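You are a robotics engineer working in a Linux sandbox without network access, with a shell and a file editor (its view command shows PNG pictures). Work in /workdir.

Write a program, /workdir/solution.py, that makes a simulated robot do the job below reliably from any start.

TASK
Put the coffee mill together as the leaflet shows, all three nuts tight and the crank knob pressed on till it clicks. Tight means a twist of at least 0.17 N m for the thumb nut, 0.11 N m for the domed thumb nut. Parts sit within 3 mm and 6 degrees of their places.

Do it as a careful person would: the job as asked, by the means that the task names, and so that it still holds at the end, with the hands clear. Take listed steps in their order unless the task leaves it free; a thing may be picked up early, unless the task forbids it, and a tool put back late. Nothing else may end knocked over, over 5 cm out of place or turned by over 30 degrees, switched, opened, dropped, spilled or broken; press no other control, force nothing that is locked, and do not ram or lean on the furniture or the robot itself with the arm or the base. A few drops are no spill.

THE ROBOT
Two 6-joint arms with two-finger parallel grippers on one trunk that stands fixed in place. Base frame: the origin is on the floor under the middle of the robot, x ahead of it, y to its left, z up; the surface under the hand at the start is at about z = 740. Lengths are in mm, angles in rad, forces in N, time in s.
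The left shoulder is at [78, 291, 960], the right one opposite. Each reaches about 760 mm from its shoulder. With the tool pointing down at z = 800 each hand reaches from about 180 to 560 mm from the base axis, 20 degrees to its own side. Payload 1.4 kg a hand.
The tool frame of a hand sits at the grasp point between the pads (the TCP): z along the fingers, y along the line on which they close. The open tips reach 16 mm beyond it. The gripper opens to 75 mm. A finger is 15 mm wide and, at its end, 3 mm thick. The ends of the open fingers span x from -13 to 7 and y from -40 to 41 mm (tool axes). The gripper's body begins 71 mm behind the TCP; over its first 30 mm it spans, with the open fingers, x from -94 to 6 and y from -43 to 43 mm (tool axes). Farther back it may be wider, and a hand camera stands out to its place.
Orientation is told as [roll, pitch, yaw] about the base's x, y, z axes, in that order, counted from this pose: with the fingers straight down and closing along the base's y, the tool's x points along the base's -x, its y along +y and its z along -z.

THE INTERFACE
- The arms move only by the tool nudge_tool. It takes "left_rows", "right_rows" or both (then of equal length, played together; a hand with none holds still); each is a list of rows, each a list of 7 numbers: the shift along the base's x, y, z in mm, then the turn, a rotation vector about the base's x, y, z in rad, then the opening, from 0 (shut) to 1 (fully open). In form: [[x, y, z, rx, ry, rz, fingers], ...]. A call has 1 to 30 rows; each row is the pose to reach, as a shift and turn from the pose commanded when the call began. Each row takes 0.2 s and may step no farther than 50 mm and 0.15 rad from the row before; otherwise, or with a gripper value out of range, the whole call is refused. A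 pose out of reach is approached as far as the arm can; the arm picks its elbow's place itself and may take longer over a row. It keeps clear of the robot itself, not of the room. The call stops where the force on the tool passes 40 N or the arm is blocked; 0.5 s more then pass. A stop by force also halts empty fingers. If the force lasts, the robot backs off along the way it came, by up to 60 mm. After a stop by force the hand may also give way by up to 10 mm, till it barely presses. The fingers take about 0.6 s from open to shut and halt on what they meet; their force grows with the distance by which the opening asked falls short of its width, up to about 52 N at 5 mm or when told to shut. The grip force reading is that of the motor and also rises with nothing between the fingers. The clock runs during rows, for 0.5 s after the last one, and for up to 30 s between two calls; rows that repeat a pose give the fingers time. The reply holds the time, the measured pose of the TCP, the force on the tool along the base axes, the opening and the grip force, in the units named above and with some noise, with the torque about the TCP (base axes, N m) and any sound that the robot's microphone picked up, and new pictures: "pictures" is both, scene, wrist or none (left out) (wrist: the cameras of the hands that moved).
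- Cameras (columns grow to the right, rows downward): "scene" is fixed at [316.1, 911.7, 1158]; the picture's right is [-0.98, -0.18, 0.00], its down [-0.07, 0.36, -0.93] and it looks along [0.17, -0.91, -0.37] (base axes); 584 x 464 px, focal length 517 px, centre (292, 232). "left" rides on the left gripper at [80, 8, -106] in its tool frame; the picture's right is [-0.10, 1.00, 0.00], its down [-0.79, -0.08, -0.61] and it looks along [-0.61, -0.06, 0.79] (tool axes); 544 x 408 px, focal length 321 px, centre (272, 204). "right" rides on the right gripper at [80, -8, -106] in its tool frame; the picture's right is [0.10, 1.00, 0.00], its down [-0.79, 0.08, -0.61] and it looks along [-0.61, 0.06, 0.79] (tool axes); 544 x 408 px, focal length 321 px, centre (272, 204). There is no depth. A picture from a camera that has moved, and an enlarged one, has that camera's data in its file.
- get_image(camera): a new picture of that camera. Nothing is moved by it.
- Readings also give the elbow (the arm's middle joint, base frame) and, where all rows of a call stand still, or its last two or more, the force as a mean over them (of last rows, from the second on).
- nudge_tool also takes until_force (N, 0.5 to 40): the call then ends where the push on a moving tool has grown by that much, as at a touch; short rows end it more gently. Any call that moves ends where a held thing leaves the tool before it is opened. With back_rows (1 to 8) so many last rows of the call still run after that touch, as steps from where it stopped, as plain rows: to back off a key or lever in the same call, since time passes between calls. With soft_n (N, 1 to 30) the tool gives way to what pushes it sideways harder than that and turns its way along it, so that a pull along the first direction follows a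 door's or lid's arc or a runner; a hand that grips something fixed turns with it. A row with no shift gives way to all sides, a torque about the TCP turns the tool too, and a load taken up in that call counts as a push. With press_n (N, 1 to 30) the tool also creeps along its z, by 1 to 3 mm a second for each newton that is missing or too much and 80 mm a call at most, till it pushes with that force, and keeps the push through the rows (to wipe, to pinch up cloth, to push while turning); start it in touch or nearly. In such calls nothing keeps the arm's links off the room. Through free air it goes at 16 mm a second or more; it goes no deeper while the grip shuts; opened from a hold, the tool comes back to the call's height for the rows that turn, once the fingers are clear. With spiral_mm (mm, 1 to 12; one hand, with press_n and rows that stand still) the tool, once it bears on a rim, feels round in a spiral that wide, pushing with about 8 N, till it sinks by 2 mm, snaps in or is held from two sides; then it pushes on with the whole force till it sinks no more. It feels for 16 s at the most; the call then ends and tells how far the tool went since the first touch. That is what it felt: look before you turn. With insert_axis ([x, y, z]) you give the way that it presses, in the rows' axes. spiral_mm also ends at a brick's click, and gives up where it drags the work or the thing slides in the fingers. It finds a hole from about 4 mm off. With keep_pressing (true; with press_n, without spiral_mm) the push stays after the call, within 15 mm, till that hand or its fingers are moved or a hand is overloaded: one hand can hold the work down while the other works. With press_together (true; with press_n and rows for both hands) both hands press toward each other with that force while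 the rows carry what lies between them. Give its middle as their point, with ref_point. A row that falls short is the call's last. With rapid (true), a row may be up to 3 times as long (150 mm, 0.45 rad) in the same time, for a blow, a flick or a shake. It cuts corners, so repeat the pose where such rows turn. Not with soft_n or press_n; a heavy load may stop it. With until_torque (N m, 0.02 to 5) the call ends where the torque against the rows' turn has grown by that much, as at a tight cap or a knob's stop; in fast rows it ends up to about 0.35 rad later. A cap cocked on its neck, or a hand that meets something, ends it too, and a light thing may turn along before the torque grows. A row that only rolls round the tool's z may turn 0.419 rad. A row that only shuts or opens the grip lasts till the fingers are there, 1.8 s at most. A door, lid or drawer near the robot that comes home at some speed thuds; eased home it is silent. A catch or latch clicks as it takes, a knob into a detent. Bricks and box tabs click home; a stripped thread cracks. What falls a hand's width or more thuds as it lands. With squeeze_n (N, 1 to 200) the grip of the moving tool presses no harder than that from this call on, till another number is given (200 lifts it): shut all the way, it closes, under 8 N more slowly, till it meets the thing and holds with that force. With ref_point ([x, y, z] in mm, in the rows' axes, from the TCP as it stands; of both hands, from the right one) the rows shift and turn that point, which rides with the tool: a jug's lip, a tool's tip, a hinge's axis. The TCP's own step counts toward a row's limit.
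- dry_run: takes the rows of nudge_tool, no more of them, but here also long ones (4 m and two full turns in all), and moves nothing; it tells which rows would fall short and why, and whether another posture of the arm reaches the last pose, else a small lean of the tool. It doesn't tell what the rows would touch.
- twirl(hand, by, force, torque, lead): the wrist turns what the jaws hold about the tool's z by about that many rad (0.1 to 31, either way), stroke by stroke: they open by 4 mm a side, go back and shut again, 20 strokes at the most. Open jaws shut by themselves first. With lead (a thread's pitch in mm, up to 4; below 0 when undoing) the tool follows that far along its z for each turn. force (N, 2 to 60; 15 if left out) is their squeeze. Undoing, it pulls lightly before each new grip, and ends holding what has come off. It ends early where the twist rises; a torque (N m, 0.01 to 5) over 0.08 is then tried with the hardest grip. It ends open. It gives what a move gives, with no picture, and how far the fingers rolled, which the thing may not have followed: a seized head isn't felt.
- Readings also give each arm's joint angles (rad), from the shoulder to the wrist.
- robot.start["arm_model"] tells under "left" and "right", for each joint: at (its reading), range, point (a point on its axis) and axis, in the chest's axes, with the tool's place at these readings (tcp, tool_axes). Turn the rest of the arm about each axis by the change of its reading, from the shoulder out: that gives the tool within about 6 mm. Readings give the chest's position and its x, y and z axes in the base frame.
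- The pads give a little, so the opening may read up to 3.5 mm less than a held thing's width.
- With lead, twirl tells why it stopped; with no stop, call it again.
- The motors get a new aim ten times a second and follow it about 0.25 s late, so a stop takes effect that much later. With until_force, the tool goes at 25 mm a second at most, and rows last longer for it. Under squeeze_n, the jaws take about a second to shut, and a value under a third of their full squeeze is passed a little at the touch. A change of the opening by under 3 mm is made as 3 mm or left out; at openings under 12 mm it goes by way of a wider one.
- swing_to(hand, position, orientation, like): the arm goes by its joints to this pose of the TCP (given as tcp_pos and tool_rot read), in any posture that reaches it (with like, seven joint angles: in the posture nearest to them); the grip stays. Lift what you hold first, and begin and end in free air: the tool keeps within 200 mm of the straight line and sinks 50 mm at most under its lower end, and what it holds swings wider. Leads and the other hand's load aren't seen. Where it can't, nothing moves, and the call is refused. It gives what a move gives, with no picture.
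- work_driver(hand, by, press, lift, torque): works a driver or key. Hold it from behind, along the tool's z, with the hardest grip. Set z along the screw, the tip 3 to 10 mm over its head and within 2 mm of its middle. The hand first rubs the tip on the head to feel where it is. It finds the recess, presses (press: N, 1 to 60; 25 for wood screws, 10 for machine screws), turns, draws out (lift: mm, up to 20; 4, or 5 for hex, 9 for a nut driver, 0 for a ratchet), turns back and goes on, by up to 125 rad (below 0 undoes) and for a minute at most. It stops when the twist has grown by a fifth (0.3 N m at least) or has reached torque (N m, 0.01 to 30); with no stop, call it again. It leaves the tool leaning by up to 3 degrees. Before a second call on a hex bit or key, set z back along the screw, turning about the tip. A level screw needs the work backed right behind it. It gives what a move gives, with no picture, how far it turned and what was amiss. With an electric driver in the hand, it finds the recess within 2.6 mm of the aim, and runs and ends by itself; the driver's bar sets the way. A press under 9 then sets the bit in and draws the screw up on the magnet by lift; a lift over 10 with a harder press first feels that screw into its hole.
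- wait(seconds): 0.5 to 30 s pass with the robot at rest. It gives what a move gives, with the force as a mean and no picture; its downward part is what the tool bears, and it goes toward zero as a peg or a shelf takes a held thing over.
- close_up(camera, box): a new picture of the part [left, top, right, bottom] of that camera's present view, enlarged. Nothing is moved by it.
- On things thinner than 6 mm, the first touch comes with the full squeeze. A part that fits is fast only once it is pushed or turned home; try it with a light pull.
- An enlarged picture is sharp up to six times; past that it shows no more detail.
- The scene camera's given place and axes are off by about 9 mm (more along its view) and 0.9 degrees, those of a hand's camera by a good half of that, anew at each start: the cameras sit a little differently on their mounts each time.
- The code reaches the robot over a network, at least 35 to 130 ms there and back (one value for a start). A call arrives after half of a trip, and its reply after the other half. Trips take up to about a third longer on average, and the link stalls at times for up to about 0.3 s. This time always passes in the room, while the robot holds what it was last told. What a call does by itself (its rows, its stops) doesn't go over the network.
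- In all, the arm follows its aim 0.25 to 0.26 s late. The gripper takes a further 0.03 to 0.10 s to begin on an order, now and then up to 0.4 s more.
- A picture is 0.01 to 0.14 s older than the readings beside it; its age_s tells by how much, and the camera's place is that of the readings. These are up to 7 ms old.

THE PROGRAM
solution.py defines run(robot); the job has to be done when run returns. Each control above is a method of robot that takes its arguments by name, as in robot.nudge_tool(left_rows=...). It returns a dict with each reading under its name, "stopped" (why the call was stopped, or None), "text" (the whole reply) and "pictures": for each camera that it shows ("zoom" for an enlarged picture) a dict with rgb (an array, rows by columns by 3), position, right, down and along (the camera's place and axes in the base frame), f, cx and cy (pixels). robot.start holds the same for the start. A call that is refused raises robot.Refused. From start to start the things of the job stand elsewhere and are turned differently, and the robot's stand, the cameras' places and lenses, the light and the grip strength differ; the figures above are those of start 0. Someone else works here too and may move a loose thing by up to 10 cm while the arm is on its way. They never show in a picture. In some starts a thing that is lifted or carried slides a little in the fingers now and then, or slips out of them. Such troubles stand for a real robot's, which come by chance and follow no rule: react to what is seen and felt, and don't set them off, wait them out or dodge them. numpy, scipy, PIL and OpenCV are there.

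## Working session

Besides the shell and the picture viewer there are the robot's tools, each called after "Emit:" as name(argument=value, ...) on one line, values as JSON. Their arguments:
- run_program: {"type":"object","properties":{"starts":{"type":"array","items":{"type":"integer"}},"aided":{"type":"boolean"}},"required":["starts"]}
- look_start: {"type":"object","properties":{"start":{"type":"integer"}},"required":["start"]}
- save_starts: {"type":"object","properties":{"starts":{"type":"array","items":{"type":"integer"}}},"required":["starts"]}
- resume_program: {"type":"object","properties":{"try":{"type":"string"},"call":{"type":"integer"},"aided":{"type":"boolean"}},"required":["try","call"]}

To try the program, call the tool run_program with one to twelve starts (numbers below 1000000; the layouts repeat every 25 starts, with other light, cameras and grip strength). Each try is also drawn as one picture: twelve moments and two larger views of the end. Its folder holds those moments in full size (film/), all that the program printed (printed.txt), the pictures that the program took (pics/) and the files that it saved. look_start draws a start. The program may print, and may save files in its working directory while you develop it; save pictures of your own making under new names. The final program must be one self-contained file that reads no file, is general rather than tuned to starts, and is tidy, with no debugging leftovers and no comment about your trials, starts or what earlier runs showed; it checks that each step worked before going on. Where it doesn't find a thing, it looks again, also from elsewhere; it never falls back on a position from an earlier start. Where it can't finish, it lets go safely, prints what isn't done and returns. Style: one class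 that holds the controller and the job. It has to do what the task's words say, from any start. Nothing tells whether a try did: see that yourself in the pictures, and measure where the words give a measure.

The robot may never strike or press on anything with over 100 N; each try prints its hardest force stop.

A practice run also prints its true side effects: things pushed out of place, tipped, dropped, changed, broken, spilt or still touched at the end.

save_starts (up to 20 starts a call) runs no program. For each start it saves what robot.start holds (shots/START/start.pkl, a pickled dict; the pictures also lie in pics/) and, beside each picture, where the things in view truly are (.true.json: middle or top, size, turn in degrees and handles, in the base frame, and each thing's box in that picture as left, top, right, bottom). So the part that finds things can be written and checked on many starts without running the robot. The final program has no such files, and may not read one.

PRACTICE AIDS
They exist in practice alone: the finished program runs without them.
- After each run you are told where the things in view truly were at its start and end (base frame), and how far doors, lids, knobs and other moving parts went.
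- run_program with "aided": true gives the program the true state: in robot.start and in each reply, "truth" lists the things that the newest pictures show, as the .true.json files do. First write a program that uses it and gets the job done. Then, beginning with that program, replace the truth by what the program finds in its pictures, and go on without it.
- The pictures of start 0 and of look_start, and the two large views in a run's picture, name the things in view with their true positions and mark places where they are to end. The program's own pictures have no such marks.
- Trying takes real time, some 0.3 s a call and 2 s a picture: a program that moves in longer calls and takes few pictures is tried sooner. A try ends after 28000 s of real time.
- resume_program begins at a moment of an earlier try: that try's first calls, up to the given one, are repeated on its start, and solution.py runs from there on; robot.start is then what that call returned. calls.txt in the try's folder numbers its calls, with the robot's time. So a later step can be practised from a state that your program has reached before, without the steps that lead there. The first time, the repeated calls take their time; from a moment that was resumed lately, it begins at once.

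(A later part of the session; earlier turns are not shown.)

```bash
cd /workdir; cat src/f_find.py src/i_job.py
```

```text
    # ------------------------------------------------------------ looking

    def look(self, arm, picture=None):
        """A view from the hand's camera: of the given picture, or of a new one."""
        picture = picture or self.call('get_image', camera=arm.side)['pictures'][arm.side]
        arm.readings = joint_angles(arm.foot, camera_pose(picture) @ inverse(arm.mount))[0]
        view = make_view(picture, self.hand(arm) @ camera_mount(arm), self.hand(arm), arm.opening)
        view.arm, view.readings, view.push, view.slop = arm, arm.readings.copy(), arm.push.copy(), np.zeros(6)
        return view

    def look_at(self, arm, thing, margin):
        """A view enlarged to what should show of a thing, with a margin (mm); None if little should show."""
        lens = make_view(self.robot.start['pictures'][arm.side], self.hand(arm) @ camera_mount(arm),
                         self.hand(arm), arm.opening)
        others = self.scenery(thing)
        edge = outline(lens, self.body(thing), thing.pose, others, spacing=2)
        if len(edge.pixels) < 10:
            return None
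        low, high = edge.pixels.min(0) - margin * edge.scale, edge.pixels.max(0) + margin * edge.scale
        half = lens.size / 2 * np.clip(((high - low) / lens.size).max(), 0.2, 1)
        middle = np.clip((low + high) / 2, half, lens.size - half)
        window = [int(v) for v in (*(middle - half), *(middle + half))]
        return self.look(arm, self.call('close_up', camera=arm.side, box=window)['pictures']['zoom'])

    def match(self, view, thing, radius, spread, widths=(4, 3, 2, 0.8), starts=24):
        """Fit a thing with its riders to the view, within `radius` mm of where it is thought to be."""
        others, body = self.scenery(thing), self.body(thing)
        return refine(view, body, seek(view, body, thing.pose, radius, others), spread, others, widths, thing.pose, starts)

    def sight(self, arm, thing, radius=10, spread=None):
        """The pose at which a close look shows a thing, or None."""
        view = self.look_at(arm, thing, radius + 2)
        if view is None:
            return None
        if arm.held and arm.held.kind == 'hopper':
            spread = HIDDEN_CASE
        fit = self.match(view, thing, radius, spread or DOUBTS.get(thing.kind, (6, 6, 1.5, 0.01, 0.01, 0.05)))
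        return fit.pose if fit.support > 0.45 else None

    def sight_among(self, arm, thing, poses, spread):
        """The pose at which a look shows a part that can slide or swing through the given poses, or None."""
        view = self.look_at(arm, thing, max(length(carry(pose, thing.shape.middle) - carry(thing.pose, thing.shape.middle))
                                            for pose in poses) + 10)
        if view is None:
            return None
        others, body = self.scenery(thing), self.body(thing)
        fits = [refine(view, body, pose, spread, others, (3,)) for pose in poses]
        fits.sort(key=lambda fit: -(fit.support - 0.3) * math.sqrt(fit.count))
        fits = [refine(view, body, fit.pose, spread, others, (3, 2, 0.8), starts=24) for fit in fits[:3]]
        fit = max(fits, key=lambda fit: (fit.support - 0.3) * math.sqrt(fit.count))
        return fit.pose if fit.support > 0.5 else None

    def locate(self, arm, thing, radius=10, recheck=False):
        """Correct a thing's place by a close look, and with recheck its turn too; it is lost if it is not there."""
        pose = self.sight(arm, thing, radius)
        if pose is None:
            self.lose(thing)
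            raise Setback(f'the {thing.name} is not where it was')
        self.put(thing, pose, thing.host)
        if recheck:
            view, others = self.look_at(arm, thing, 5), self.scenery(thing)
            self.put(thing, likeliest([refine(view, self.body(thing), option, (1, 1, 1, 0.005, 0.005, 0.01), others, (1,))
                                       for option in look_alikes(thing.kind, pose)[:2]]).pose)

    def sight_held(self, arm):
        """See how the thing lies between the fingers, in which it may have slid or tipped."""
        thing = arm.held
        view = self.look_at(arm, thing, 9)
        if view is not None:
            spread = 4, 4, 2.5, 0.07, 0.07, 0.06 if LOOKS.get(thing.kind, (0, 1))[1] else 1e-3
            fits = [self.match(view, thing, 6, spread)]
            for axis, angle in itertools.product((0, 1), (-0.07, 0.07)) if fits[0].support < 0.8 else ():
                fits.append(refine(view, self.body(thing), view.tool @ turn(axis, angle) @ arm.grasp, spread,
                                   self.scenery(thing), (4, 2, 0.8), thing.pose, 24))
                fits[-1].support -= 0.015
            fit = max(fits, key=lambda fit: fit.support)
            if fit.support > 0.45:
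                arm.grasp = inverse(view.tool) @ fit.pose
                return
        raise Setback(f'the {thing.name} does not show in the hand as it should')

    def review(self, arm):
        """Check that the things in the hand camera's view are still where they were."""
        view = self.look(arm)
        for thing in self.loose():
            if not thing.lost and not self.doubts(thing, thing.pose):
                fit = self.match(view, thing, 6, (5, 5, 3, 0.02, 0.02, 0.05), (3, 2), 1)
                if fit.count >= 25 and fit.support < 0.35:
                    self.lose(thing)
        if self.disturbed:
            raise Setback('something has been moved')

    # ------------------------------------------------------------ taking stock

    def tour(self, arm, offset=0.0):
        """Views of the table from a round of places."""
        self.park(self.other(arm))
        views = []
        for bearing, radius, yaw, pitch, opening in VIEWPOINTS[arm.side]:
            place = standing(*arm.foot[:2, 3], 990, (bearing + offset) * DEG) @ shift(radius)
            try:
                self.travel(arm, place @ pointing(yaw * DEG, pitch * DEG), opening, rest=2)
            except Setback:
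                continue
            views.append(self.look(arm))
        return views

    def survey(self):
        """Calibrate the arms and find all things."""
        views = [self.look(arm, self.robot.start['pictures'][arm.side]) for arm in self.arms]
        for arm in self.arms:
            views += self.tour(arm)
        self.take_stock(views)
        outlines = np.concatenate([carry(thing.pose, thing.shape.outline) for thing in self.loose() if not thing.lost])
        self.bench, self.back = ConvexHull(outlines[:, :2]).equations, outlines[:, 0].max() + 10
        self.disturbed = any(thing.lost for thing in self.loose())

    def search(self):
        """Look over the table, from other places each time, till the lost things show again."""
        views, offset = [], self.dice.uniform(-15, 15)
        lost = [thing for thing in self.loose() if thing.lost]
        for arm in sorted(self.arms, key=lambda arm: -arm.sign * sum(thing.pose[1, 3] for thing in lost)):
            if any(thing.lost for thing in lost):
                views += self.tour(arm, offset)
                for thing in lost:
                    if thing.lost:
                        self.find(thing, views)
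        self.disturbed = False

    def take_stock(self, views):
        for arm in self.arms:
            arm.fingers = fit_mount([view for view in views if view.arm is arm and view.opening > 15], arm.mount)
            arm.calibration[11:] = arm.fingers.twist
        self.calibrate(views, [])
        self.calibrate(views, [sighting for kind in ('lid', 'hopper', 'ring', 'wheel', 'drawer')
                               for sighting in self.landmark(kind, views)])
        for names, radius in ((('lid', 'hopper', 'case', 'drawer', 'ring', 'wheel'), 15),
                              (('rack', 'block', 'knob', 'first nut', 'second nut', 'bush', 'crank', 'dome'), 5)):
            for name in names:
                thing = self.add(name, shift(z=-1e3))
                if name == 'block':
                    for rider, seat in ON_THE_BLOCK.items():
                        self.put(self.add(rider, thing.pose), thing.pose @ seat, thing)
                self.find(thing, views)
            fits = [(view, thing, self.match(view, thing, radius, (8, 8, 4, 0.02, 0.02, 0.05), (4, 2.5, 1.5), 1))
                    for view in views for thing in self.loose() if not thing.lost and thing.kind != 'rack']
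            self.calibrate(views, [found for found in fits if found[2].support > 0.7 and found[2].count > 20])
            for thing in self.loose():
                self.put(thing, thing.pose)

    def landmark(self, kind, views):
        """Sightings of one thing in single views, which need no calibration."""
        fits = []
        for view in views:
            score, pose = vote([view], kind, count=1)[0]
            fit = refine(view, alone(SHAPES[kind]), pose, (15, 15, 15, 0.05, 0.05, 0.08), widths=(5, 3, 2))
            if score > 0.45 and fit.support > 0.72:
                fits.append((view, fit))
        groups = [[(view, fit) for view, fit in fits if length((fit.pose - centre.pose)[:2, 3]) < 75]
                  for _, centre in fits]
        group = max(groups, key=lambda group: sum(fit.support for _, fit in group), default=[])
        mark = Record(kind='lid' if kind == 'hopper' else kind)
        for _, fit in group:
            mark.pose = standing(*fit.pose[:2, 3], TABLE, yaw_of(fit.pose))
        return [(view, mark, fit) for view, fit in group]

    def find(self, thing, views):
        """Put a thing where the views show it best; it counts as lost while that is in doubt."""
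        others = self.scenery(thing, *[other for other in self.things.values() if other.lost])
        body, hopper = self.body(thing), self.things.get('hopper')
        top = hopper if hopper and hopper.host is thing else thing
        height = (top.pose - thing.pose)[2, 3]
        company = [other.pose[:2, 3] for other in self.loose()
                   if other is not thing and other.kind in GRIPS and not other.lost]
        places = []
        for score, pose in vote(views, top.kind, others, z=TABLE + height):
            apart = min(length(pose[:2, 3] - place) for place in company) if len(company) > 4 else 0
            places.append((score - 0.1 * self.doubts(thing, pose) - np.clip(apart - 140, 0, 150) / 500,
                           raised(pose, -height)))
        rated = []
        for score, pose in places:
            for option in look_alikes(thing.kind, pose) if score > max(rival for rival, _ in places) - 0.15 else ():
                fits = [refine(view, body, option, (3, 3, 1.5, 0.01, 0.01, 0.04), others, (4,)) for view in views]
                support = sum(fit.support * fit.count for fit in fits) / (10 + sum(fit.count for fit in fits))
                if thing.kind == 'case':
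                    support += 0.6 * (opening_seen(views, option, others) if len(body) == 1
                                      else math.cos(yaw_of(option) - yaw_of(thing.pose)) / 4)
                rated.append((score + support, option))
        score, pose = max(rated, key=lambda option: option[0])
        rivals = [rival for rival, option in rated
                  if length(carry(option, thing.shape.middle) - carry(pose, thing.shape.middle)) > 30]
        self.put(thing, pose)
        thing.lost = score < LOOKS[thing.kind][2] or thing.kind in GRIPS and thing.kind != 'nut' and max(
            rivals, default=0) > score - 0.08
        return rated

    def calibrate(self, views, sightings):
        """Adjust the arms' calibrations and the things' places until the (view, thing, fit) sightings agree."""
        things = list(dict.fromkeys(thing for _, thing, _ in sightings))
        columns, size = {}, 0
        for group, count in ((self.arms, 17), (things, 3), (views, 6)):
            for item in group:
                columns[item], size = np.arange(size, size + count), size + count
        measured = []
        for view, thing, fit in sightings:
            axes = both_axes(view.camera[:3, :3])
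            measured.append((view, thing, inverse(view.camera) @ fit.pose,
                             loosened(axes.T @ fit.information @ axes, (0.25, 0.25, 0.8, 0.003, 0.003, 0.002))))

        def frames_of(view):
            return joint_frames(true_foot(view.arm), link_angles(view.arm, view.readings, view.push) + view.slop)

        def hold(index, stiffness, miss):
            normal[np.ix_(index, index)] += stiffness
            pull[index] -= stiffness @ miss

        for tolerance in (1e5, 3000, 300, 30, 12, 12):
            normal, pull = np.eye(size) * 1e-6, np.zeros(size)
            for arm in self.arms:
                hold(columns[arm], np.diag(CALIBRATION_SPREAD ** -2), arm.calibration - CALIBRATION_MEAN)
                hold(columns[arm][11:], arm.fingers.information, arm.calibration[11:] - arm.fingers.twist)
            for view in views:
                hold(columns[view], np.eye(6) / 0.0017 ** 2, view.slop)
            for view, thing, relative, information in measured:
                frames = frames_of(view)
                camera = frames[-1] @ camera_mount(view.arm)
                seen, axes = camera @ relative, both_axes(camera[:3, :3])
                is_round = not LOOKS[thing.kind][1]
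                miss = twist_between(standing(*thing.pose[:3, 3], yaw_of(seen)) if is_round else thing.pose, seen)
                joints = joint_effects(frames, seen[:3, 3])
                effects = np.c_[rigid_effects(frames[0][:3, 3], np.eye(3), seen[:3, 3])[:, :5], joints,
                                rigid_effects(camera[:3, 3], frames[-1][:3, :3], seen[:3, 3]),
                                -np.eye(6)[:, [0, 1, 5]] * (1, 1, not is_round), joints]
                weight = axes @ information @ axes.T
                weight /= 1 + miss @ weight @ miss / tolerance
                index = np.r_[columns[view.arm], columns[thing], columns[view]]
                normal[np.ix_(index, index)] += effects.T @ weight @ effects
                pull[index] -= effects.T @ weight @ miss
            step = np.linalg.solve(normal, pull)
            for arm in self.arms:
                arm.calibration = arm.calibration + step[columns[arm]]
            for view in views:
                view.slop = view.slop + step[columns[view]]
            for thing in things:
                x, y, yaw = step[columns[thing]]
                thing.pose = displaced(thing.pose, np.array([x, y, 0, 0, 0, yaw]))
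        for view in views:
            view.tool = frames_of(view)[-1]
            view.camera = view.tool @ camera_mount(view.arm)

    # ------------------------------------------------------------ the job

    def recover(self):
        """Get both hands empty and into free air; what they hold goes back to where it was taken."""
        for arm in self.arms:
            if arm.held:
                self.grip(arm, 0, squeeze_n=200)
                if not self.grips(arm, arm.grip.width):
                    self.lose(arm.held)
                    arm.held, arm.weight = None, 0.0
            elif arm.retreat is not None and arm.asked < arm.opening + 1:
                self.grip(arm, arm.opening + 14)
            self.withdraw(arm)
            if arm.held:
                self.set_down(arm, *arm.origin)

    def attempt(self, thing, step):
        """Do a step of the job; after a setback, tidy up, find what has got lost, and try again."""
        for self.setbacks in range(8):
            self.shyness *= 0.6 if self.setbacks else 0
            try:
                self.recover()
                if self.disturbed or thing.lost:
                    self.search()
                    thing.lost = self.things['case'].lost = False
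                return step(thing)
            except Setback as setback:
                print(f'{thing.name}: {setback}')
        raise Setback(f'the {thing.name} could not be dealt with')

    def finish_drawer(self, drawer):
        if drawer.host is None:
            self.put_drawer_in()
        self.shut_drawer()
        drawer.done = True

    def finish_case(self, case):
        before = case.pose
        self.settle_case()
        if self.setbacks or not self.same_place(before, case.pose):
            self.shut_drawer()
        case.done = True

    def finish_part(self, thing):
        rule = FITTINGS[thing.name]
        if thing.fitted:
            self.look_down(thing, PART_VIEWS)
            self.confirm(self.arms[0], thing)
        else:
            self.fit(thing)
        if rule.torque:
            self.tighten(thing)
        elif thing.kind == 'knob':
            self.press_knob()
        thing.done = True

    def build(self):
        try:
            self.survey()
            self.attempt(self.things['drawer'], self.finish_drawer)
            self.attempt(self.things['case'], self.finish_case)
            for thing in self.parts()[2:]:
                self.attempt(thing, self.finish_part)
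        except Setback as setback:
            print(f'Giving up: {setback}.')
        self.tidy_up()
        left = [name for name in FITTINGS if name not in self.things or not self.things[name].done]
        print('Not done: ' + ', '.join(left) + '.' if left else 'The coffee mill is put together.')

    def abandon(self, arm):
        """Lower what the hand holds straight down till it bears on something, and leave it there."""
        height = (self.hand(arm) @ arm.grasp)[2, 3] - TABLE
        with contextlib.suppress(Setback):
            self.go(arm, raised(self.hand(arm), -height), 5, touching=True, until_force=18)
        self.let_go(arm, self.hand(arm) @ arm.grasp)

    def tidy_up(self):
        """Leave both hands empty and clear of the work."""
        for self.setbacks in range(4):
            self.shyness = 0.0
            try:
                for arm in self.arms:
                    if arm.held and self.setbacks > 1:
                        self.abandon(arm)
                self.recover()
                for arm in self.arms:
                    self.park(arm)
                return
            except Setback as setback:
                print(f'tidying up: {setback}')


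def run(robot):
    MillBuilder(robot).build()
```

```bash
cd /workdir; cat src/dev.py exp/full.py tools/lg.sh tools/b.sh; ls runs/045_start100 | head -20
```

```text
# ================= dev harness =================
import pickle, time, os, re, traceback
import sys, types
sys.modules['devmod']=types.ModuleType('devmod'); sys.modules['devmod'].Record=Record; Record.__module__='devmod'
np.set_printoptions(precision=1,suppress=True,linewidth=190)
TN={'coffee mill case':'case','mill drawer':'drawer','grinding ring':'ring','spindle':'spindle','hopper':'hopper','hopper lid':'lid','bush':'bush','setting wheel':'wheel','crank':'crank','washer':'washer','thumb nut':'nut','domed thumb nut':'dome','crank knob':'knob'}
def tpose(t):
    T=standing(*t['centre'][:2],t['foot_top_z'][0],t['yaw']*DEG)
    return T@shift(-41.6,0,0) if t['name']=='crank' else T
def ps(T): return f"({T[0,3]:.1f},{T[1,3]:.1f},{T[2,3]:.1f} y{yaw_of(T)/DEG:.1f} t{T[0,2]/DEG:.1f},{T[1,2]/DEG:.1f})"
def hs(T): return f"({T[0,3]:.0f},{T[1,3]:.0f},{T[2,3]:.0f} y{math.atan2(-T[0,1],T[1,1])/DEG:.0f} p{math.acos(min(1,-T[2,2]))/DEG:.0f})"
def drawn(view,items,others=()):
    im=view.rgb[...,::-1].copy()
    for p in outline(view,items,np.eye(4),others,7).pixels: cv2.circle(im,(int(p[0]*16-8),int(p[1]*16-8)),12,(0,255,0),-1,cv2.LINE_AA,4)
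    return im
def packed(p): return {**p,'rgb':cv2.imencode('.png',np.asarray(p['rgb']))[1]}
LOG=[None]
class Dev(MillBuilder):
    n=0; t=0; depth=0; quiet=False
    def __init__(s,robot):
        s.truth={}; super().__init__(robot); s.note(robot.start); s.cpu=time.process_time()
    def log(s,*a):
        if LOG[0] is None: LOG[0]=open('log.txt','a')
        print(f'[{s.n} {s.t:.0f}s]'+' '*s.depth,*a,file=LOG[0],flush=True)
    def note(s,r):
        seen={}
        for t in r.get('truth') or ():
            if t['name'] in TN: seen.setdefault(TN[t['name']],{})[tuple(t['centre'])]=t
        for k,v in seen.items(): s.truth[k]=(s.n,list(v.values()))
    def tr(s,name):
        n,l=s.truth.get(name.split()[-1],(0,[]))
        return f'T@{s.n-n}'+''.join(f"({t['centre'][0]:.0f},{t['centre'][1]:.0f},{t['foot_top_z'][0]:.0f} y{t['yaw']:.0f} t{t['tilt']:.0f})" for t in l)
    def call(s,control,**a):
        try: r=super().call(control,**a)
        except Setback as e: s.log('REFUSED',e); raise
        s.n+=1; s.t=r.get('time_s',s.t); s.last={k:v for k,v in r.items() if k!='pictures'}; s.note(r)
        extra=[l for l in r['text'].split('\n') if not re.match(r'(left|right)_|time_s|chest|(left|right) joints allow|truth',l) and l.strip()] if control not in('close_up','get_image','dry_run') else []
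        if r.get('stopped') or extra: s.log('!!',control,r.get('stopped'),str(extra)[:300])
        return r
    def save(s,tag):
        d={k:v for k,v in vars(s).items() if k!='robot'}; st=getattr(s,'start0',None) or s.robot.start
        d['start0']={'pictures':{k:{**p,'rgb':np.zeros_like(p['rgb'])} for k,p in st['pictures'].items()}}
        pickle.dump(d,open(f'ck_{s.n:04d}_{tag}.pkl','wb'))
    @classmethod
    def load(c,robot,fn):
        s=c.__new__(c); vars(s).update(pickle.load(open(fn,'rb')))
        class R:
            start=s.start0
            def __getattr__(self,k): return getattr(robot,k)
        s.robot=R(); return s
    def sight_among(s,arm,thing,poses,spread):
        p=super().sight_among(arm,thing,poses,spread)
        s.log('scan',arm.side[0],thing.name,p is not None and (ps(p),(inverse(thing.host.pose)@p)[:3,3]),s.tr(thing.name))
        if s.lastview is not None: cv2.imwrite(f'v{s.n:04d}_scan_{thing.kind}.jpg',drawn(s.lastview,[(sh,(thing.pose if p is None else p)@q) for sh,q in s.body(thing)],s.scenery(thing)),[1,80])
        s.lastview=None; return p
    def look_at(s,*a):
        v=super().look_at(*a); Dev.lastview=v; vars(s).pop('lastview',None); return v
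    def match(s,view,thing,radius,spread,widths=(4,3,2,.8),starts=24):
        f=super().match(view,thing,radius,spread,widths,starts)
        if len(widths)==4:
            d=twist_between(thing.pose,f.pose)*[1,1,1,57,57,57]
            s.log('see',view.arm.side[0],thing.name+('*' if view.arm.held is thing else ''),f'{f.support:.2f}/{f.count}','d',d,ps(f.pose),s.tr(thing.name))
            cv2.imwrite(f'v{s.n:04d}_{thing.kind}.jpg',drawn(view,[(sh,f.pose@p) for sh,p in s.body(thing)],s.scenery(thing)),[1,80])
        elif len(widths)==2 and f.count>=20 and f.support<.5:
            s.log('review',thing.name,f'{f.support:.2f}/{f.count}',ps(thing.pose),s.tr(thing.name))
            cv2.imwrite(f'v{s.n:04d}_review_{thing.kind}.jpg',drawn(view,s.scenery()),[1,80])
        return f
    def find(s,t,views):
        r=super().find(t,views); s.log('find',t.name,'/'.join(f'{x*100:.0f}' for x in sorted([x[0] for x in r],reverse=True)[:3]),'LOST' if t.lost else '',ps(t.pose),s.tr(t.name)); return r
    def take_stock(s,views):
        s.keep(views,'survey'); super().take_stock(views)
    def keep(s,views,tag):
        st=s.robot.start
        pickle.dump(dict(start={**{k:v for k,v in st.items() if k!='pictures'},'pictures':{k:packed(p) for k,p in st['pictures'].items()}},truth=[t for n,l in s.truth.values() for t in l]+(st.get('truth') or []),
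            log=[dict(side=v.arm.side,pic=packed(v.picture),push=v.push,opening=v.opening) for v in views]),open(tag+'.pkl','wb'))
    def look(s,arm,picture=None):
        picture=picture or s.call('get_image',camera=arm.side)['pictures'][arm.side]
        v=super().look(arm,picture); v.picture=picture; return v
    def attempt(s,thing,step):
        s.save(thing.name.replace(' ','')); s.log('=====',thing.name,f'cpu {time.process_time()-s.cpu:.0f}')
        def logged(t):
            try: return step(t)
            except Setback as e: s.log('SETBACK',thing.name,e,'<',' '.join(f.name for f in traceback.extract_tb(e.__traceback__)[1:] if f.name!='wrapper')); raise
        return super().attempt(thing,logged)
    def follow(s,arm,poses,**k):
        r=super().follow(arm,poses,**k)
        if k.get('rapid') and k.get('touching'): s.log('stroke',f'Tz {arm.twist} op {arm.opening}',hs(s.hand(arm)))
        return r
    def withdraw(s,arm):
        if not(arm.held and arm.retreat is not None): return super().withdraw(arm)
        goal=s.solve(arm,arm.retreat)[0]; super().withdraw(arm); w=arm.weight; arm.weight=1; p=s.sag(arm,arm.aim); arm.weight=w
        s.log('weigh',arm.held.kind,w,'miss',(goal-s.angles(arm))*1e3,'perN',p*1e3)
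    def sight_held(s,arm):
        super().sight_held(arm); s.scenery(); s.log('held',ps(arm.held.pose))
    def offset(s,arm,pose):
        o=super().offset(arm,pose)
        if getattr(s,'lastoff',None)!=s.n: s.log('at',o)
        s.lastoff=s.n; return o
    def grip(s,arm,opening,**k):
        r=super().grip(arm,opening,**k)
        if opening==0 and k.get('squeeze_n')!=30: s.log('grip',arm.side[0],k,arm.opening,hs(s.hand(arm)))
        return r
    def scene(s,p,r=110):
        c=s.robot.start['pictures']['scene']; Y=np.array([c['right'],c['down'],c['along']])@(np.array(p)-c['position']); u,v=Y[:2]/Y[2]*c['f']+[c['cx'],c['cy']]; w=r*c['f']/Y[2]
        s.call('close_up',camera='scene',box=[int(max(0,u-w*1.26)),int(max(0,v-w)),int(min(584,u+w*1.26)),int(min(464,v+w))])
def traced(name,show=None,result=None):
    def wrapper(s,*a,**k):
        if show: s.log(name,show(s,*a,**k))
        s.depth+=1
        try: r=getattr(MillBuilder,name)(s,*a,**k)
        finally: s.depth-=1
        if result: s.log(name,'->',result(r))
        return r
    setattr(Dev,name,wrapper)
traced('pick',lambda s,arm,t,g:f'{arm.side} {t.name} {hs(t.pose@g.pose)}')
traced('set_down',lambda s,arm,p,h=None:ps(p))
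traced('let_go',lambda s,arm,*a:hs(s.hand(arm)))
traced('relay',lambda s,t:t.name)
traced('search',lambda s:[t.name for t in s.things.values() if t.lost])
traced('choose_site',None,ps); traced('choose_dock',None,ps)
traced('slide_on',lambda s,arm,m,w,t:f'{w} {hs(s.hand(arm))}',str); traced('lower',lambda s,*a:'',str)
traced('caught',None,str); traced('rise',None,lambda r:r and round(r,1)); traced('sight_drawer',None,lambda r:round(r,1)); traced('free_arc',None,lambda r:np.array(r)/DEG)
for name in('shut_drawer','tighten','take_crank','press_knob','confirm','tidy_up','put_drawer_in'): traced(name,lambda s,*a:'')
def run(robot):
    s=Dev(robot)
    try: s.build()
    except Exception: s.log('CRASH',traceback.format_exc()); print(traceback.format_exc()[-600:])
    s.log('END',f'cpu {time.process_time()-s.cpu:.0f}'); s.scene(s.things['case'].pose[:3,3]+(0,0,110),130); s.log(*[n+s.tr(n) for n in s.truth])
#!/bin/bash
# lg.sh run first last [width] : log lines by call number
awk -v a=$2 -v b=$3 '{n=substr($1,2)+0} n>=a&&n<=b' /workdir/runs/$1/log.txt | grep -v ' held (\|weigh\|lower $\|confirm' | sed -E 's/^\[([0-9]+) [0-9]+s\] */\1 /; s/T@0//; s/\[ +/[/g; s/  +/ /g; s/\{.squeeze_n.: ([0-9]+)\}/\1/; s/ d \[[^]]*\]//' | cut -c1-${4:-130} | awk '/ at \[/{sub(/^.* at /,""); printf "%s",$0; next} /stroke/{printf "%s ",$4; next} {print}'
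#!/bin/bash
# b.sh extra.py : dev build
cd /workdir; cat src/[a-z]_*.py src/dev.py "$@" > solution.py
calls.txt
ck_0024_drawer.pkl
ck_0275_case.pkl
ck_0326_ring.pkl
ck_0353_spindle.pkl
ck_0383_hopper.pkl
ck_0465_firstnut.pkl
ck_0553_secondnut.pkl
film
film.png
log.txt
pics
printed.txt
solution.py
survey.pkl
v0053_lid.jpg
v0059_lid.jpg
v0061_lid.jpg
v0067_lid.jpg
v0070_wheel.jpg
```

```bash
cd /workdir; for s in 100 101 102 103 104 105 106 107; do echo == $s; cat runs/045_start$s/printed.txt | cut -c1-150 | head -30; tail -1 runs/045_start$s/calls.txt | cut -c1-100; done
```

```text
== 100
drawer: stopped in row 7 (left hand): the held thing left the tool; the commanded pose is now the measured one
drawer: stopped in row 6 (left hand): the held thing left the tool; the commanded pose is now the measured one
drawer: something has been moved
case: the bush is not where it was
second nut: there is no free spot for the second nut
second nut: there is no free spot for the second nut
second nut: there is no free spot for the second nut
second nut: there is no free spot for the second nut
second nut: there is no free spot for the second nut
second nut: there is no free spot for the second nut
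second nut: there is no free spot for the second nut
second nut: there is no free spot for the second nut
Giving up: the second nut could not be dealt with.
Not done: second nut, lid, bush, wheel, crank, washer, dome, knob.
582 1252.6 s close_up
== 101
drawer: the drawer does not shut
drawer: the drawer does not shut
hopper: the hopper lies the other way round
hopper: the hopper does not go on
hopper: the hopper does not go on
hopper: the hopper does not go on
hopper: the hopper does not go on
hopper: the hopper does not go on
hopper: the hopper lies the other way round
hopper: the hopper lies the other way round
Giving up: the hopper could not be dealt with.
Not done: hopper, first nut, second nut, lid, bush, wheel, crank, washer, dome, knob.
705 1185.0 s close_up
== 102
case: the drawer does not shut
case: the drawer does not shut
case: the drawer does not shut
case: the drawer does not shut
case: the drawer does not shut
case: the drawer does not shut
case: the drawer does not shut
case: the drawer does not shut
Giving up: the case could not be dealt with.
Not done: case, ring, spindle, hopper, first nut, second nut, lid, bush, wheel, crank, washer, dome, knob.
339 663.7 s close_up
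== 103
second nut: there is no free spot for the second nut
second nut: there is no free spot for the second nut
second nut: there is no free spot for the second nut
second nut: there is no free spot for the second nut
second nut: there is no free spot for the second nut
second nut: there is no free spot for the second nut
second nut: there is no free spot for the second nut
second nut: there is no free spot for the second nut
Giving up: the second nut could not be dealt with.
Not done: second nut, lid, bush, wheel, crank, washer, dome, knob.
336 669.5 s close_up
== 104
drawer: something has been moved
crank: the left hand cannot reach its goal
knob: the knob does not go on
The coffee mill is put together.
1020 1918.9 s close_up
== 105
The coffee mill is put together.
750 1416.5 s close_up
== 106
lid: something has been moved
knob: the knob does not go on
knob: the right hand cannot reach its goal
knob: the right hand cannot reach its goal
knob: the right hand cannot reach its goal
knob: the right hand cannot reach its goal
knob: the right hand cannot reach its goal
knob: the right hand cannot reach its goal
knob: the right arm fell short
Giving up: the knob could not be dealt with.
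The coffee mill is put together.
1067 2109.0 s close_up
== 107
case: something has been moved
second nut: the second nut does not go on
wheel: stopped in row 7 (left hand): the held thing left the tool; the commanded pose is now the measured one
dome: stopped in row 7 (right hand): the held thing left the tool; the commanded pose is now the measured one
dome: stopped in row 1 (right hand): the held thing left the tool; the commanded pose is now the measured one
The coffee mill is put together.
1027 1928.5 s close_up
```

```bash
cd /workdir; tools/lg.sh 045_start102 24 130 150 | head -100
```

```text
24 find lid 187 (352.0,226.0,740.0 y0.0 t0.0,0.0) (358,220,740 y-2 t0)
24 find hopper 166/166/161 (504.0,324.0,740.0 y57.9 t0.0,0.0) (510,316,740 y-123 t0)
24 find case 142/119/112 (454.0,40.0,740.0 y-6.8 t0.0,0.0) (456,35,740 y-8 t0)
24 find drawer 160/130 (312.0,77.9,740.0 y5.0 t0.0,0.0) (317,74,740 y5 t0)
24 find ring 179 (304.0,-52.0,740.0 y0.0 t0.0,0.0) (307,-54,740 y-30 t0)
24 find wheel 151 (582.0,32.0,740.0 y0.0 t0.0,0.0) (581,22,740 y-69 t0)
24 find rack 100/98/49 (412.0,-284.0,740.0 y0.0 t0.0,0.0) T@24
24 find block 154/124 (535.9,-120.5,740.0 y-95.6 t0.0,0.0) T@24
24 find knob 158 (422.0,-112.0,740.0 y0.0 t0.0,0.0) (427,-107,740 y-125 t0)
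24 find first nut 186/172 (363.9,-100.0,740.0 y0.0 t0.0,0.0) (371,-96,740 y5 t0)(569,-45,740 y47 t0)
24 find second nut 172 (563.9,-52.0,740.0 y0.0 t0.0,0.0) (371,-96,740 y5 t0)(569,-45,740 y47 t0)
24 find bush 159 (626.0,-210.0,740.0 y0.0 t0.0,0.0) (633,-200,740 y1 t0)
24 find crank 158/143 (230.9,265.0,740.0 y-82.9 t0.0,0.0) (238,225,740 y-81 t0)
24 find dome 135 (232.0,56.0,740.0 y0.0 t0.0,0.0) (235,59,740 y-152 t0)
24 ===== drawer cpu 73
24 put_drawer_in 
24 choose_site -> (344.0,62.0,740.0 y-118.0 t0.0,0.0)
24 choose_dock -> (452.5,29.6,740.0 y-105.0 t0.0,0.0)
24 relay dome
24 pick left dome (230,59,760 y-75 p13)
28 see l dome 0.94/366 (230.9,58.6,741.9 y0.0 t0.3,-0.3) (235,59,740 y-152 t0)
31 grip l 200 22.3 (229,61,763 y-75 p13)
34 see l dome* 0.92/274 (234.2,57.3,784.8 y0.3 t-0.0,-0.0) (239,58,783 y-152 t0)
34 set_down (298.0,300.0,740.0 y45.0 t0.0,0.0)
36 see l dome* 0.93/274 (297.8,301.4,780.7 y45.4 t0.5,-0.3) (299,303,778 y-107 t0)
38 let_go (293,300,763 y-30 p13)
42 see l dome 0.91/364 (295.5,298.2,741.9 y45.0 t0.3,-0.4) (297,299,740 y-108 t0)
42 pick left case (444,-13,838 y-9 p13)
45 see l case 0.87/438 (452.8,30.8,743.2 y-8.6 t-0.3,0.5) (456,35,740 y-8 t0)
49 grip l 200 41.9 (444,-13,841 y-8 p13)
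52 see l case* 0.87/452 (457.7,27.7,792.0 y-9.8 t-1.1,0.2) (461,33,788 y-9 t1)
52 set_down (452.5,29.6,740.0 y-105.0 t0.0,0.0)
54 see l case* 0.88/455 (452.1,33.3,780.0 y-105.2 t0.2,-0.5) (454,38,775 y-104 t1)
56 let_go (409,42,841 y-104 p13)
60 see l case 0.86/432 (452.2,30.3,742.3 y-105.0 t-0.1,0.4) (455,35,740 y-104 t0)
60 pick left drawer (314,34,790 y4 p13)
63 see l drawer 0.71/1182 (312.9,70.6,739.9 y3.7 t-0.2,0.4) (317,74,740 y5 t0)
66 grip l 200 7.1 (314,34,789 y4 p13)
69 see l drawer* 0.71/958 (313.5,71.4,785.0 y3.7 t-0.4,0.1) (318,75,784 y5 t0)
71 see l drawer* 0.75/901 (315.8,66.5,794.7 y-104.0 t-0.7,0.7) (319,69,795 y-104 t1)
72 see l case 0.76/244 (451.8,30.3,741.1 y-104.7 t0.1,-0.2) (455,35,740 y-104 t0)
79 see l case 0.89/304 (450.5,31.8,742.1 y-104.7 t0.1,-0.2) (455,35,740 y-104 t0)
[1. 47.4 0.5]84 let_go (358,58,802 y-105 p13)
88 see l case 0.69/954 (451.1,30.8,742.8 y-104.8 t0.1,0.2) (455,35,740 y-104 t0)
89 scan l drawer ('(397.8,44.6,751.0 y-104.7 t0.7,0.3)', array([0.4, -55.1, 8.1])) (401,49,750 y-104 t0)
90 see l case 0.76/968 (451.2,30.6,742.6 y-104.8 t0.1,0.3) (455,35,740 y-104 t0)
90 sight_drawer -> 23.1
90 shut_drawer 
92 see l case 0.77/794 (451.6,30.5,743.5 y-104.7 t0.1,-0.0) (455,35,740 y-104 t0)
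93 scan l drawer ('(397.9,44.9,751.3 y-104.5 t0.6,-0.1)', array([-0.3, -55.6, 7.7])) (401,49,750 y-104 t0)
94 see l case 0.79/790 (451.8,30.4,743.4 y-104.8 t0.0,0.0) (455,35,740 y-104 t0)
94 sight_drawer -> 23.6
100 see l case 0.74/806 (451.8,30.0,743.2 y-104.9 t0.1,0.1) (455,35,740 y-104 t0)
101 scan l drawer ('(420.2,38.5,752.3 y-105.1 t-0.2,0.2)', array([-0.1, -32.7, 9. ])) (424,43,750 y-104 t0)
102 see l case 0.80/801 (451.8,30.2,743.3 y-104.9 t0.1,-0.0) (455,35,740 y-104 t0)
102 sight_drawer -> 0.7
102 ===== case cpu 112
102 choose_site -> (344.0,62.0,740.0 y-118.0 t0.0,0.0)
102 pick left case (461,73,841 y-15 p13)
105 see l case 0.93/489 (450.4,29.3,740.9 y-104.8 t-0.5,0.1) (455,35,740 y-104 t0)
108 grip l 200 42.2 (460,72,840 y-15 p13)
111 see l case* 0.82/636 (448.7,30.4,786.8 y-104.6 t-0.1,0.0) (453,36,782 y-104 t0)
111 set_down (344.0,62.0,740.0 y-118.0 t0.0,0.0)
113 see l case* 0.77/636 (344.3,59.3,779.4 y-117.5 t0.1,0.4) (348,63,775 y-117 t0)
115 let_go (365,99,840 y-28 p13)
119 see l case 0.92/549 (345.4,60.1,742.1 y-118.0 t-0.1,0.3) (350,65,740 y-117 t0)
119 shut_drawer 
121 see l case 0.82/788 (345.6,59.7,741.9 y-118.2 t0.2,0.1) (350,65,740 y-117 t0)
122 scan l drawer ('(316.2,75.8,750.8 y-118.4 t1.1,-0.3)', array([-0.3, -33.6, 8.8])) (321,80,750 y-117 t0)
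123 see l case 0.82/805 (345.7,59.7,741.9 y-118.2 t0.2,0.1) (350,65,740 y-117 t0)
123 sight_drawer -> 1.6
129 see l case 0.78/778 (345.1,59.1,742.0 y-118.0 t0.2,0.2) (350,65,740 y-117 t0)
130 scan l drawer ('(315.7,75.2,750.8 y-118.3 t1.2,-0.3)', array([-0.4, -33.5, 8.8])) (321,80,750 y-117 t0)
```

View /workdir/runs/045_start105/film.png

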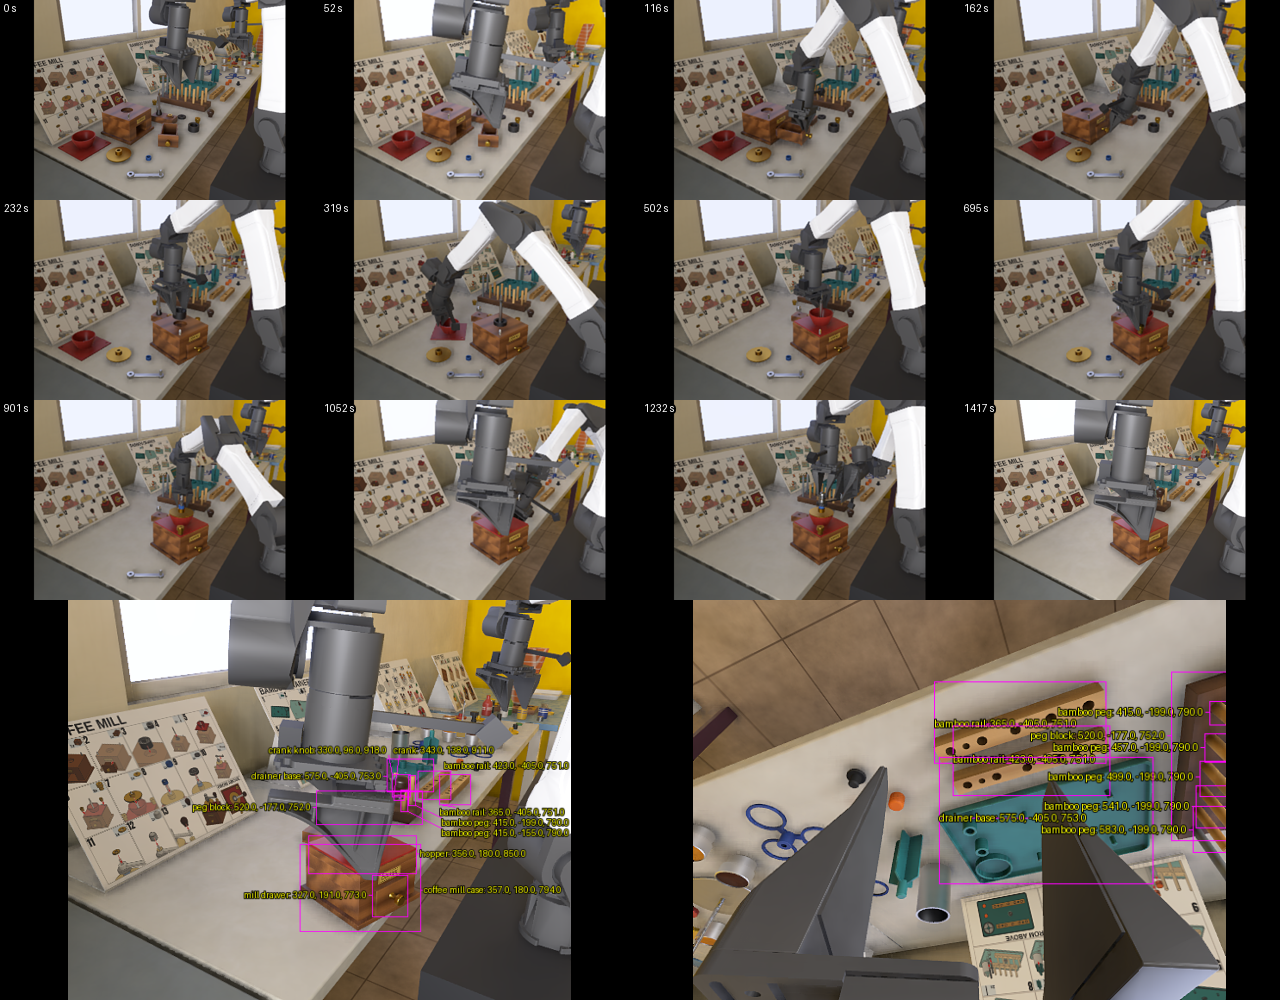

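```bash
cd /workdir; for s in 104 105 106 107; do echo == $s; tail -1 runs/045_start$s/log.txt | sed 's/T@/ @/g' | cut -c1-700; done; ls runs/045_start105 | grep -v '^v0\|^ck'; ls runs/045_start105/film runs/045_start105/pics | tail -30
```

```text
== 104
[1020 1919s] case @0(346,111,740 y-118 t0) drawer @0(318,126,750 y-118 t0) ring @0(346,111,818 y-59 t0) spindle @0(346,110,800 y-28 t1) hopper @0(346,112,830 y62 t0) lid @0(346,110,864 y-51 t0) wheel @0(346,109,894 y-11 t5) washer @0(346,108,914 y131 t4) nut @0(325,181,834 y47 t0)(367,40,834 y82 t0) dome @0(347,109,918 y180 t1) knob @0(305,33,902 y177 t5) bush @0(346,110,886 y-71 t2) crank @0(326,72,896 y-119 t5)
== 105
[750 1416s] case @0(357,180,740 y-109 t0) drawer @0(327,191,750 y-109 t0) ring @0(357,180,818 y62 t0) spindle @0(356,179,800 y-107 t1) hopper @0(356,180,830 y-109 t0) lid @0(356,179,864 y-96 t0) bush @0(356,179,886 y-5 t3) wheel @0(356,178,895 y-108 t6) crank @0(343,138,895 y-107 t6) washer @0(355,177,914 y150 t4) nut @0(390,114,834 y-21 t0)(325,246,834 y-138 t0) dome @0(355,178,918 y-164 t1) knob @0(330,96,900 y66 t6)
== 106
[1067 2109s] case @0(343,85,740 y-125 t0) drawer @0(316,103,750 y-125 t0) ring @0(342,85,818 y-92 t0) spindle @0(342,86,800 y-36 t0) hopper @0(342,85,830 y55 t0) lid @0(343,86,864 y130 t0) bush @0(343,86,886 y-66 t2) wheel @0(342,85,894 y89 t4) crank @0(317,53,897 y-128 t4) washer @0(342,85,914 y38 t2) nut @0(330,157,834 y-131 t0)(356,12,834 y106 t0) dome @0(342,86,918 y-150 t0) knob @0(290,17,903 y56 t4)
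== 107
[1027 1928s] case @0(351,66,740 y-135 t0) drawer @0(327,88,750 y-135 t0) ring @0(351,66,818 y88 t0) spindle @0(351,66,800 y-45 t1) hopper @0(350,67,830 y45 t0) lid @0(351,66,864 y-173 t0) bush @0(351,66,886 y175 t3) wheel @0(350,66,894 y118 t6) crank @0(320,36,895 y-135 t6) washer @0(349,65,913 y-60 t5) nut @0(351,-7,834 y147 t0)(351,140,834 y-24 t0) dome @0(349,66,918 y-29 t1) knob @0(289,5,900 y28 t6)
calls.txt
film
film.png
log.txt
pics
printed.txt
solution.py
survey.pkl
780_zoom.json
780_zoom.png
781_zoom.json
781_zoom.png
782_zoom.json
782_zoom.png
783_zoom.json
783_zoom.png
784_zoom.json
784_zoom.png
786_zoom.json
786_zoom.png
787_zoom.json
787_zoom.png
788_zoom.json
788_zoom.png
792_zoom.json
792_zoom.png
793_zoom.json
793_zoom.png
794_zoom.json
794_zoom.png
803_zoom.json
803_zoom.png
804_zoom.json
804_zoom.png
805_zoom.json
805_zoom.png
807_zoom.json
807_zoom.png
```

```bash
cd /workdir; grep -h 'sight_drawer\|scan l drawer\|scan r drawer' runs/045_start10[0-7]/log.txt | sed -E 's/^\[([0-9]+) [0-9]+s\] */\1 /; s/\(.\([^)]*\).,//; s/array//; s/T@0//' | grep scan | awk '{printf "%s | ", $0; if (NR%2==0) print ""}' | sed -E 's/scan . drawer//g; s/  +/ /g' | cut -c1-170 | head -60
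```

```text
262 ([ -0.3, -59.1, 8.3])) (333,208,750 y-128 t0) | 266 ([ -0.2, -58.5, 8.4])) (333,208,750 y-128 t0) | 
274 ([ 1.3, -31.7, 9.2])) (353,192,750 y-128 t0) | 325 ([ -1.4, -32. , 9.4])) (317,176,750 y-118 t0) | 
92 ([ 0.2, -66.1, 9.1])) (512,6,750 y1 t0) | 96 ([ 1. , -58.2, 8.1])) (512,6,750 y1 t0) | 
104 ([ -0.9, -34.1, 9.5])) (512,32,750 y0 t0) | 112 ([ -1. , -33.8, 9.4])) (512,32,750 y0 t0) | 
121 ([ 0.4, -33.7, 8.6])) (512,32,750 y0 t0) | 129 ([ 0.2, -33.5, 8.8])) (512,32,750 y0 t0) | 
137 ([ 0.5, -33.8, 8.8])) (512,32,750 y0 t0) | 146 ([ 0.7, -33. , 8.3])) (512,32,750 y0 t0) | 
204 ([ -0.2, -32.3, 9. ])) (336,137,750 y-118 t0) | 89 ([ 0.4, -55.1, 8.1])) (401,49,750 y-104 t0) | 
93 ([ -0.3, -55.6, 7.7])) (401,49,750 y-104 t0) | 101 ([ -0.1, -32.7, 9. ])) (424,43,750 y-104 t0) | 
122 ([ -0.3, -33.6, 8.8])) (321,80,750 y-117 t0) | 130 ([ -0.4, -33.5, 8.8])) (321,80,750 y-117 t0) | 
138 ([ -0.3, -33.7, 9.1])) (321,80,750 y-117 t0) | 147 ([ -0.4, -33.7, 8.7])) (321,80,750 y-117 t0) | 
155 ([ -0.4, -33.5, 8.9])) (321,80,750 y-117 t0) | 163 ([ -0.4, -33.6, 9.1])) (321,80,750 y-117 t0) | 
190 ([ -0.2, -33.6, 8.9])) (321,80,750 y-117 t0) | 198 ([ -0.4, -33.6, 8.9])) (321,80,750 y-117 t0) | 
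206 ([ -0.4, -33.5, 9. ])) (321,80,750 y-117 t0) | 215 ([ -0.4, -33.5, 8.8])) (322,80,750 y-117 t0) | 
223 ([ -0.3, -33.6, 9.1])) (322,80,750 y-117 t0) | 231 ([ -0.2, -33.7, 9. ])) (322,80,750 y-117 t0) | 
240 ([ -0.4, -33.6, 8.8])) (322,80,750 y-117 t0) | 248 ([ -0.3, -33.5, 8.9])) (322,80,750 y-117 t0) | 
256 ([ -0.3, -33.5, 8.8])) (322,80,750 y-117 t0) | 265 ([ -0.1, -33.4, 8.8])) (322,80,750 y-117 t0) | 
273 ([ -0.3, -33.7, 8.7])) (322,80,750 y-117 t0) | 281 ([ -0.3, -33.5, 8.9])) (322,80,750 y-117 t0) | 
290 ([ -0.3, -33.6, 9. ])) (322,79,750 y-117 t0) | 298 ([ -0.2, -33.3, 8.8])) (322,79,750 y-117 t0) | 
306 ([ -0.1, -33.5, 8.7])) (322,79,750 y-117 t0) | 315 ([ -0.3, -33.5, 8.7])) (322,79,750 y-117 t0) | 
323 ([ -0.1, -33.6, 8.7])) (322,79,750 y-117 t0) | 331 ([ -0.1, -33.5, 8.6])) (322,79,750 y-117 t0) | 
84 ([ 0.4, -60. , 8.6])) (473,204,750 y-106 t0) | 88 ([ 0.5, -60.4, 8. ])) (473,204,750 y-106 t0) | 
96 ([ 0.1, -32.7, 8.9])) (499,197,750 y-105 t0) | 136 ([ -0.7, -31.9, 9. ])) (352,156,750 y-110 t0) | 
124 ([ -0.3, -57.8, 8.4])) (417,146,750 y-135 t0) | 128 ([ -1. , -57.1, 8.1])) (417,146,750 y-135 t0) | 
136 ([ -1.2, -31.6, 8.3])) (435,129,750 y-135 t0) | 193 ([ -1. , -32.5, 9.7])) (317,128,750 y-118 t0) | 
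54 ([ -0.2, -57.5, 8.1])) (519,191,750 y-92 t0) | 59 ([ -1.3, -57.7, 9.1])) (519,191,750 y-92 t0) | 
67 ([ -0.4, -32.8, 9.3])) (544,191,750 y-91 t0) | 88 ([ -1. , -32.1, 9. ])) (328,191,750 y-109 t0) | 
54 ([ -1. , -60.2, 10.2])) (368,56,750 y-99 t0) | 58 ([ 0.2, -58.2, 9. ])) (368,56,750 y-99 t0) | 
66 ([ 0.2, -33.1, 9.1])) (393,52,750 y-99 t0) | 104 ([ -0.7, -32. , 8.7])) (316,105,750 y-126 t0) | 
72 ([ -0.1, -60.1, 8.9])) (452,69,750 y-101 t0) | 76 ([ 0.1, -60.1, 8.4])) (452,69,750 y-101 t0) | 
84 ([ 1. , -32.8, 9.3])) (479,62,750 y-102 t0) | 144 ([ 0.1, -32.6, 9.5])) (327,90,750 y-135 t0) | 
```

```bash
cd /workdir; for s in 105 106; do echo == $s; n=$(grep '===== knob' runs/045_start$s/log.txt | head -1 | sed -E 's/^\[([0-9]+).*/\1/'); tools/lg.sh 045_start$s $((n-12)) $((n+75)) 175 | grep -v 'see . case\|see . spindle' | sed -E "s/\('(\([^)]*\))', array\([^)]*\)\)/\1/"; done
```

```text
== 105
681 see l dome 0.96/449 (362.0,165.5,920.1 y-111.3 t0.3,-1.5) (356,177,917 y-176 t1)
681 rise -> -0.1
681 ===== knob cpu 252
681 pick left knob (350,-115,771 y-45 p13)
686 see l knob 0.87/196 (348.3,-115.5,743.7 y-0.0 t0.2,0.2) (353,-106,740 y56 t0)
689 grip l 200 28.6 (348,-115,775 y-45 p13)
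692 see l knob* 0.76/214 (351.1,-118.3,783.0 y-0.3 t-4.2,2.0) (351,-105,780 y56 t3)
694 see l knob* 0.82/228 (330.4,80.4,935.8 y8.8 t-3.8,-10.8) (327,85,928 y65 t12)
697 scan l crank (361.4,169.0,908.5 y-118.1 t-7.4,-0.5) (338,140,896 y-116 t5)
[-0.8 1.4 17.9][1.7 0.5 9.3][5.7 -2.6 6.1][7.5 -2.5 6.4][6.8 -2.7 6.8][7.6 -4. 5. ][7.9 -3.1 5.5][8.3 -3.6 6.2]705 lower -> False
707 see l knob* 0.80/230 (318.0,94.8,943.1 y1.7 t-7.7,-0.6) (313,101,936 y58 t8)
710 scan l crank (360.1,169.6,908.7 y-109.9 t-0.3,-6.6) (342,139,896 y-110 t5)
710 slide_on [-0.7 -0.7 0. ] (314,95,974 y-43 p17)
[1.8 1.5 -1.8][2.6 0.9 -3.2][3. 1.2 -2.9][1.9 1. -3.4][-2.1 -0.9 -4.5][-1.3 -0.6 -10.5]719 slide_on -> True
[0.8 -0.9 -0.3]720 lower -> True
720 let_go (332,86,936 y-35 p9)
726 scan l crank (359.2,168.9,910.1 y-107.3 t-0.8,-8.6) (343,138,894 y-107 t6)
727 see l knob 0.57/235 (336.0,86.9,899.4 y-107.3 t-2.5,-8.7) (330,95,901 y66 t6)
728 scan l knob (333.7,88.4,904.7 y-107.5 t-2.5,-5.8) (330,95,901 y66 t6)
728 rise -> 1.1
728 press_knob 
732 scan l crank (362.1,170.3,908.1 y-108.9 t-1.0,-5.7) (343,138,894 y-107 t6)
733 take_crank 
737 scan r crank (352.9,157.4,910.9 y-109.2 t-2.3,-5.9) (343,138,894 y-107 t6)
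740 grip r 15 40.6 (327,67,925 y-4 p84)
741 !! nudge_tool None ['heard: snap']
741 grip r 25 39.5 (326,67,924 y-5 p84)
748 scan l crank (361.9,170.3,906.7 y-108.7 t-1.7,-5.9) (343,138,895 y-107 t6)
748 tidy_up 
749 END cpu 277
750 case(357,180,740 y-109 t0) drawerT@0(327,191,750 y-109 t0) ringT@0(357,180,818 y62 t0) spindleT@0(356,179,800 y-107 t1) hopperT@0(356,180,830 y-109 t0) lidT@0(356,179,864 
== 106
726 see l dome 0.94/462 (343.8,86.2,919.7 y-129.0 t-0.0,0.8) (342,87,918 y-152 t1)
726 rise -> -0.6
726 ===== knob cpu 230
726 pick right knob (276,-190,771 y45 p13)
730 see r knob 0.71/196 (275.3,-189.9,743.2 y0.0 t0.1,-0.3) (279,-188,740 y19 t0)
733 grip r 200 28.7 (273,-192,773 y45 p13)
736 see r knob* 0.91/236 (278.1,-189.1,789.8 y-0.1 t-0.6,-1.0) (281,-187,786 y19 t0)
738 see r knob* 0.90/233 (283.6,16.6,935.8 y6.6 t-5.8,-6.0) (282,17,930 y26 t8)
741 scan r crank (345.5,84.5,904.8 y-130.7 t-6.3,-4.4) (316,54,897 y-129 t4)
[-0.5 -0.4 19.5][-0.6 -1. 10.5][-1.3 -2.1 5.5][-0.6 -1.5 5.9][-1.5 -0.8 6.2][-2.2 -1.7 4.4][-1. -1.6 5.7][0.1 -2.5 6.1]749 lower -> False
751 see r knob* 0.92/237 (286.7,18.0,936.7 y4.1 t-6.2,-4.6) (285,19,931 y23 t7)
754 scan r crank (344.1,85.6,906.5 y-129.4 t-4.9,-5.9) (316,53,899 y-129 t3)
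754 slide_on [0.7 -0.7 0. ] (282,15,967 y49 p20)
[-2.8 -1.2 1.5][4.2 -6.8 2.5][7.5 -9.3 1.1]760 slide_on -> False
762 see r knob* 0.88/236 (290.0,17.1,937.7 y5.5 t-5.5,-6.1) (288,18,931 y25 t7)
765 scan r crank (344.3,83.0,908.5 y-121.0 t-4.6,-6.9) (321,49,897 y-120 t4)
765 slide_on [-0.7 0.7 -0. ] (286,13,967 y50 p20)
[1.1 -3. 0.4][-3.6 3.1 2. ][-5.4 3.8 0.1]771 slide_on -> False
773 see r knob* 0.88/232 (300.0,7.3,937.0 y13.7 t-4.6,-6.8) (299,8,931 y33 t7)
776 scan r crank (342.5,84.5,908.6 y-125.8 t-4.3,-7.4) (318,52,897 y-126 t4)
776 slide_on [0.7 -0.7 0. ] (297,3,967 y58 p21)
[-1.9 0.7 0.2][3.8 -3.9 1.3][6.3 -6. -0. ]782 slide_on -> False
784 see r knob* 0.88/233 (294.1,11.4,938.0 y9.2 t-5.2,-7.1) (292,11,932 y28 t8)
787 scan r crank (346.8,83.0,907.8 y-120.9 t-4.6,-8.3) (322,49,896 y-118 t5)
787 slide_on [-0.7 0.7 -0. ] (290,6,968 y54 p21)
[-0.7 -4.5 2.4][-6.3 2. 3.1][-7.5 3. 1.4]793 slide_on -> False
795 see r knob* 0.87/236 (303.0,6.8,936.9 y13.7 t-4.9,-8.7) (301,7,930 y33 t9)
798 scan r crank (345.1,88.6,905.2 y-125.7 t-4.0,-10.7) (318,51,896 y-125 t5)
798 slide_on [0.7 -0.7 0. ] (300,1,967 y58 p23)
[-0.8 -1.8 5.9]
```

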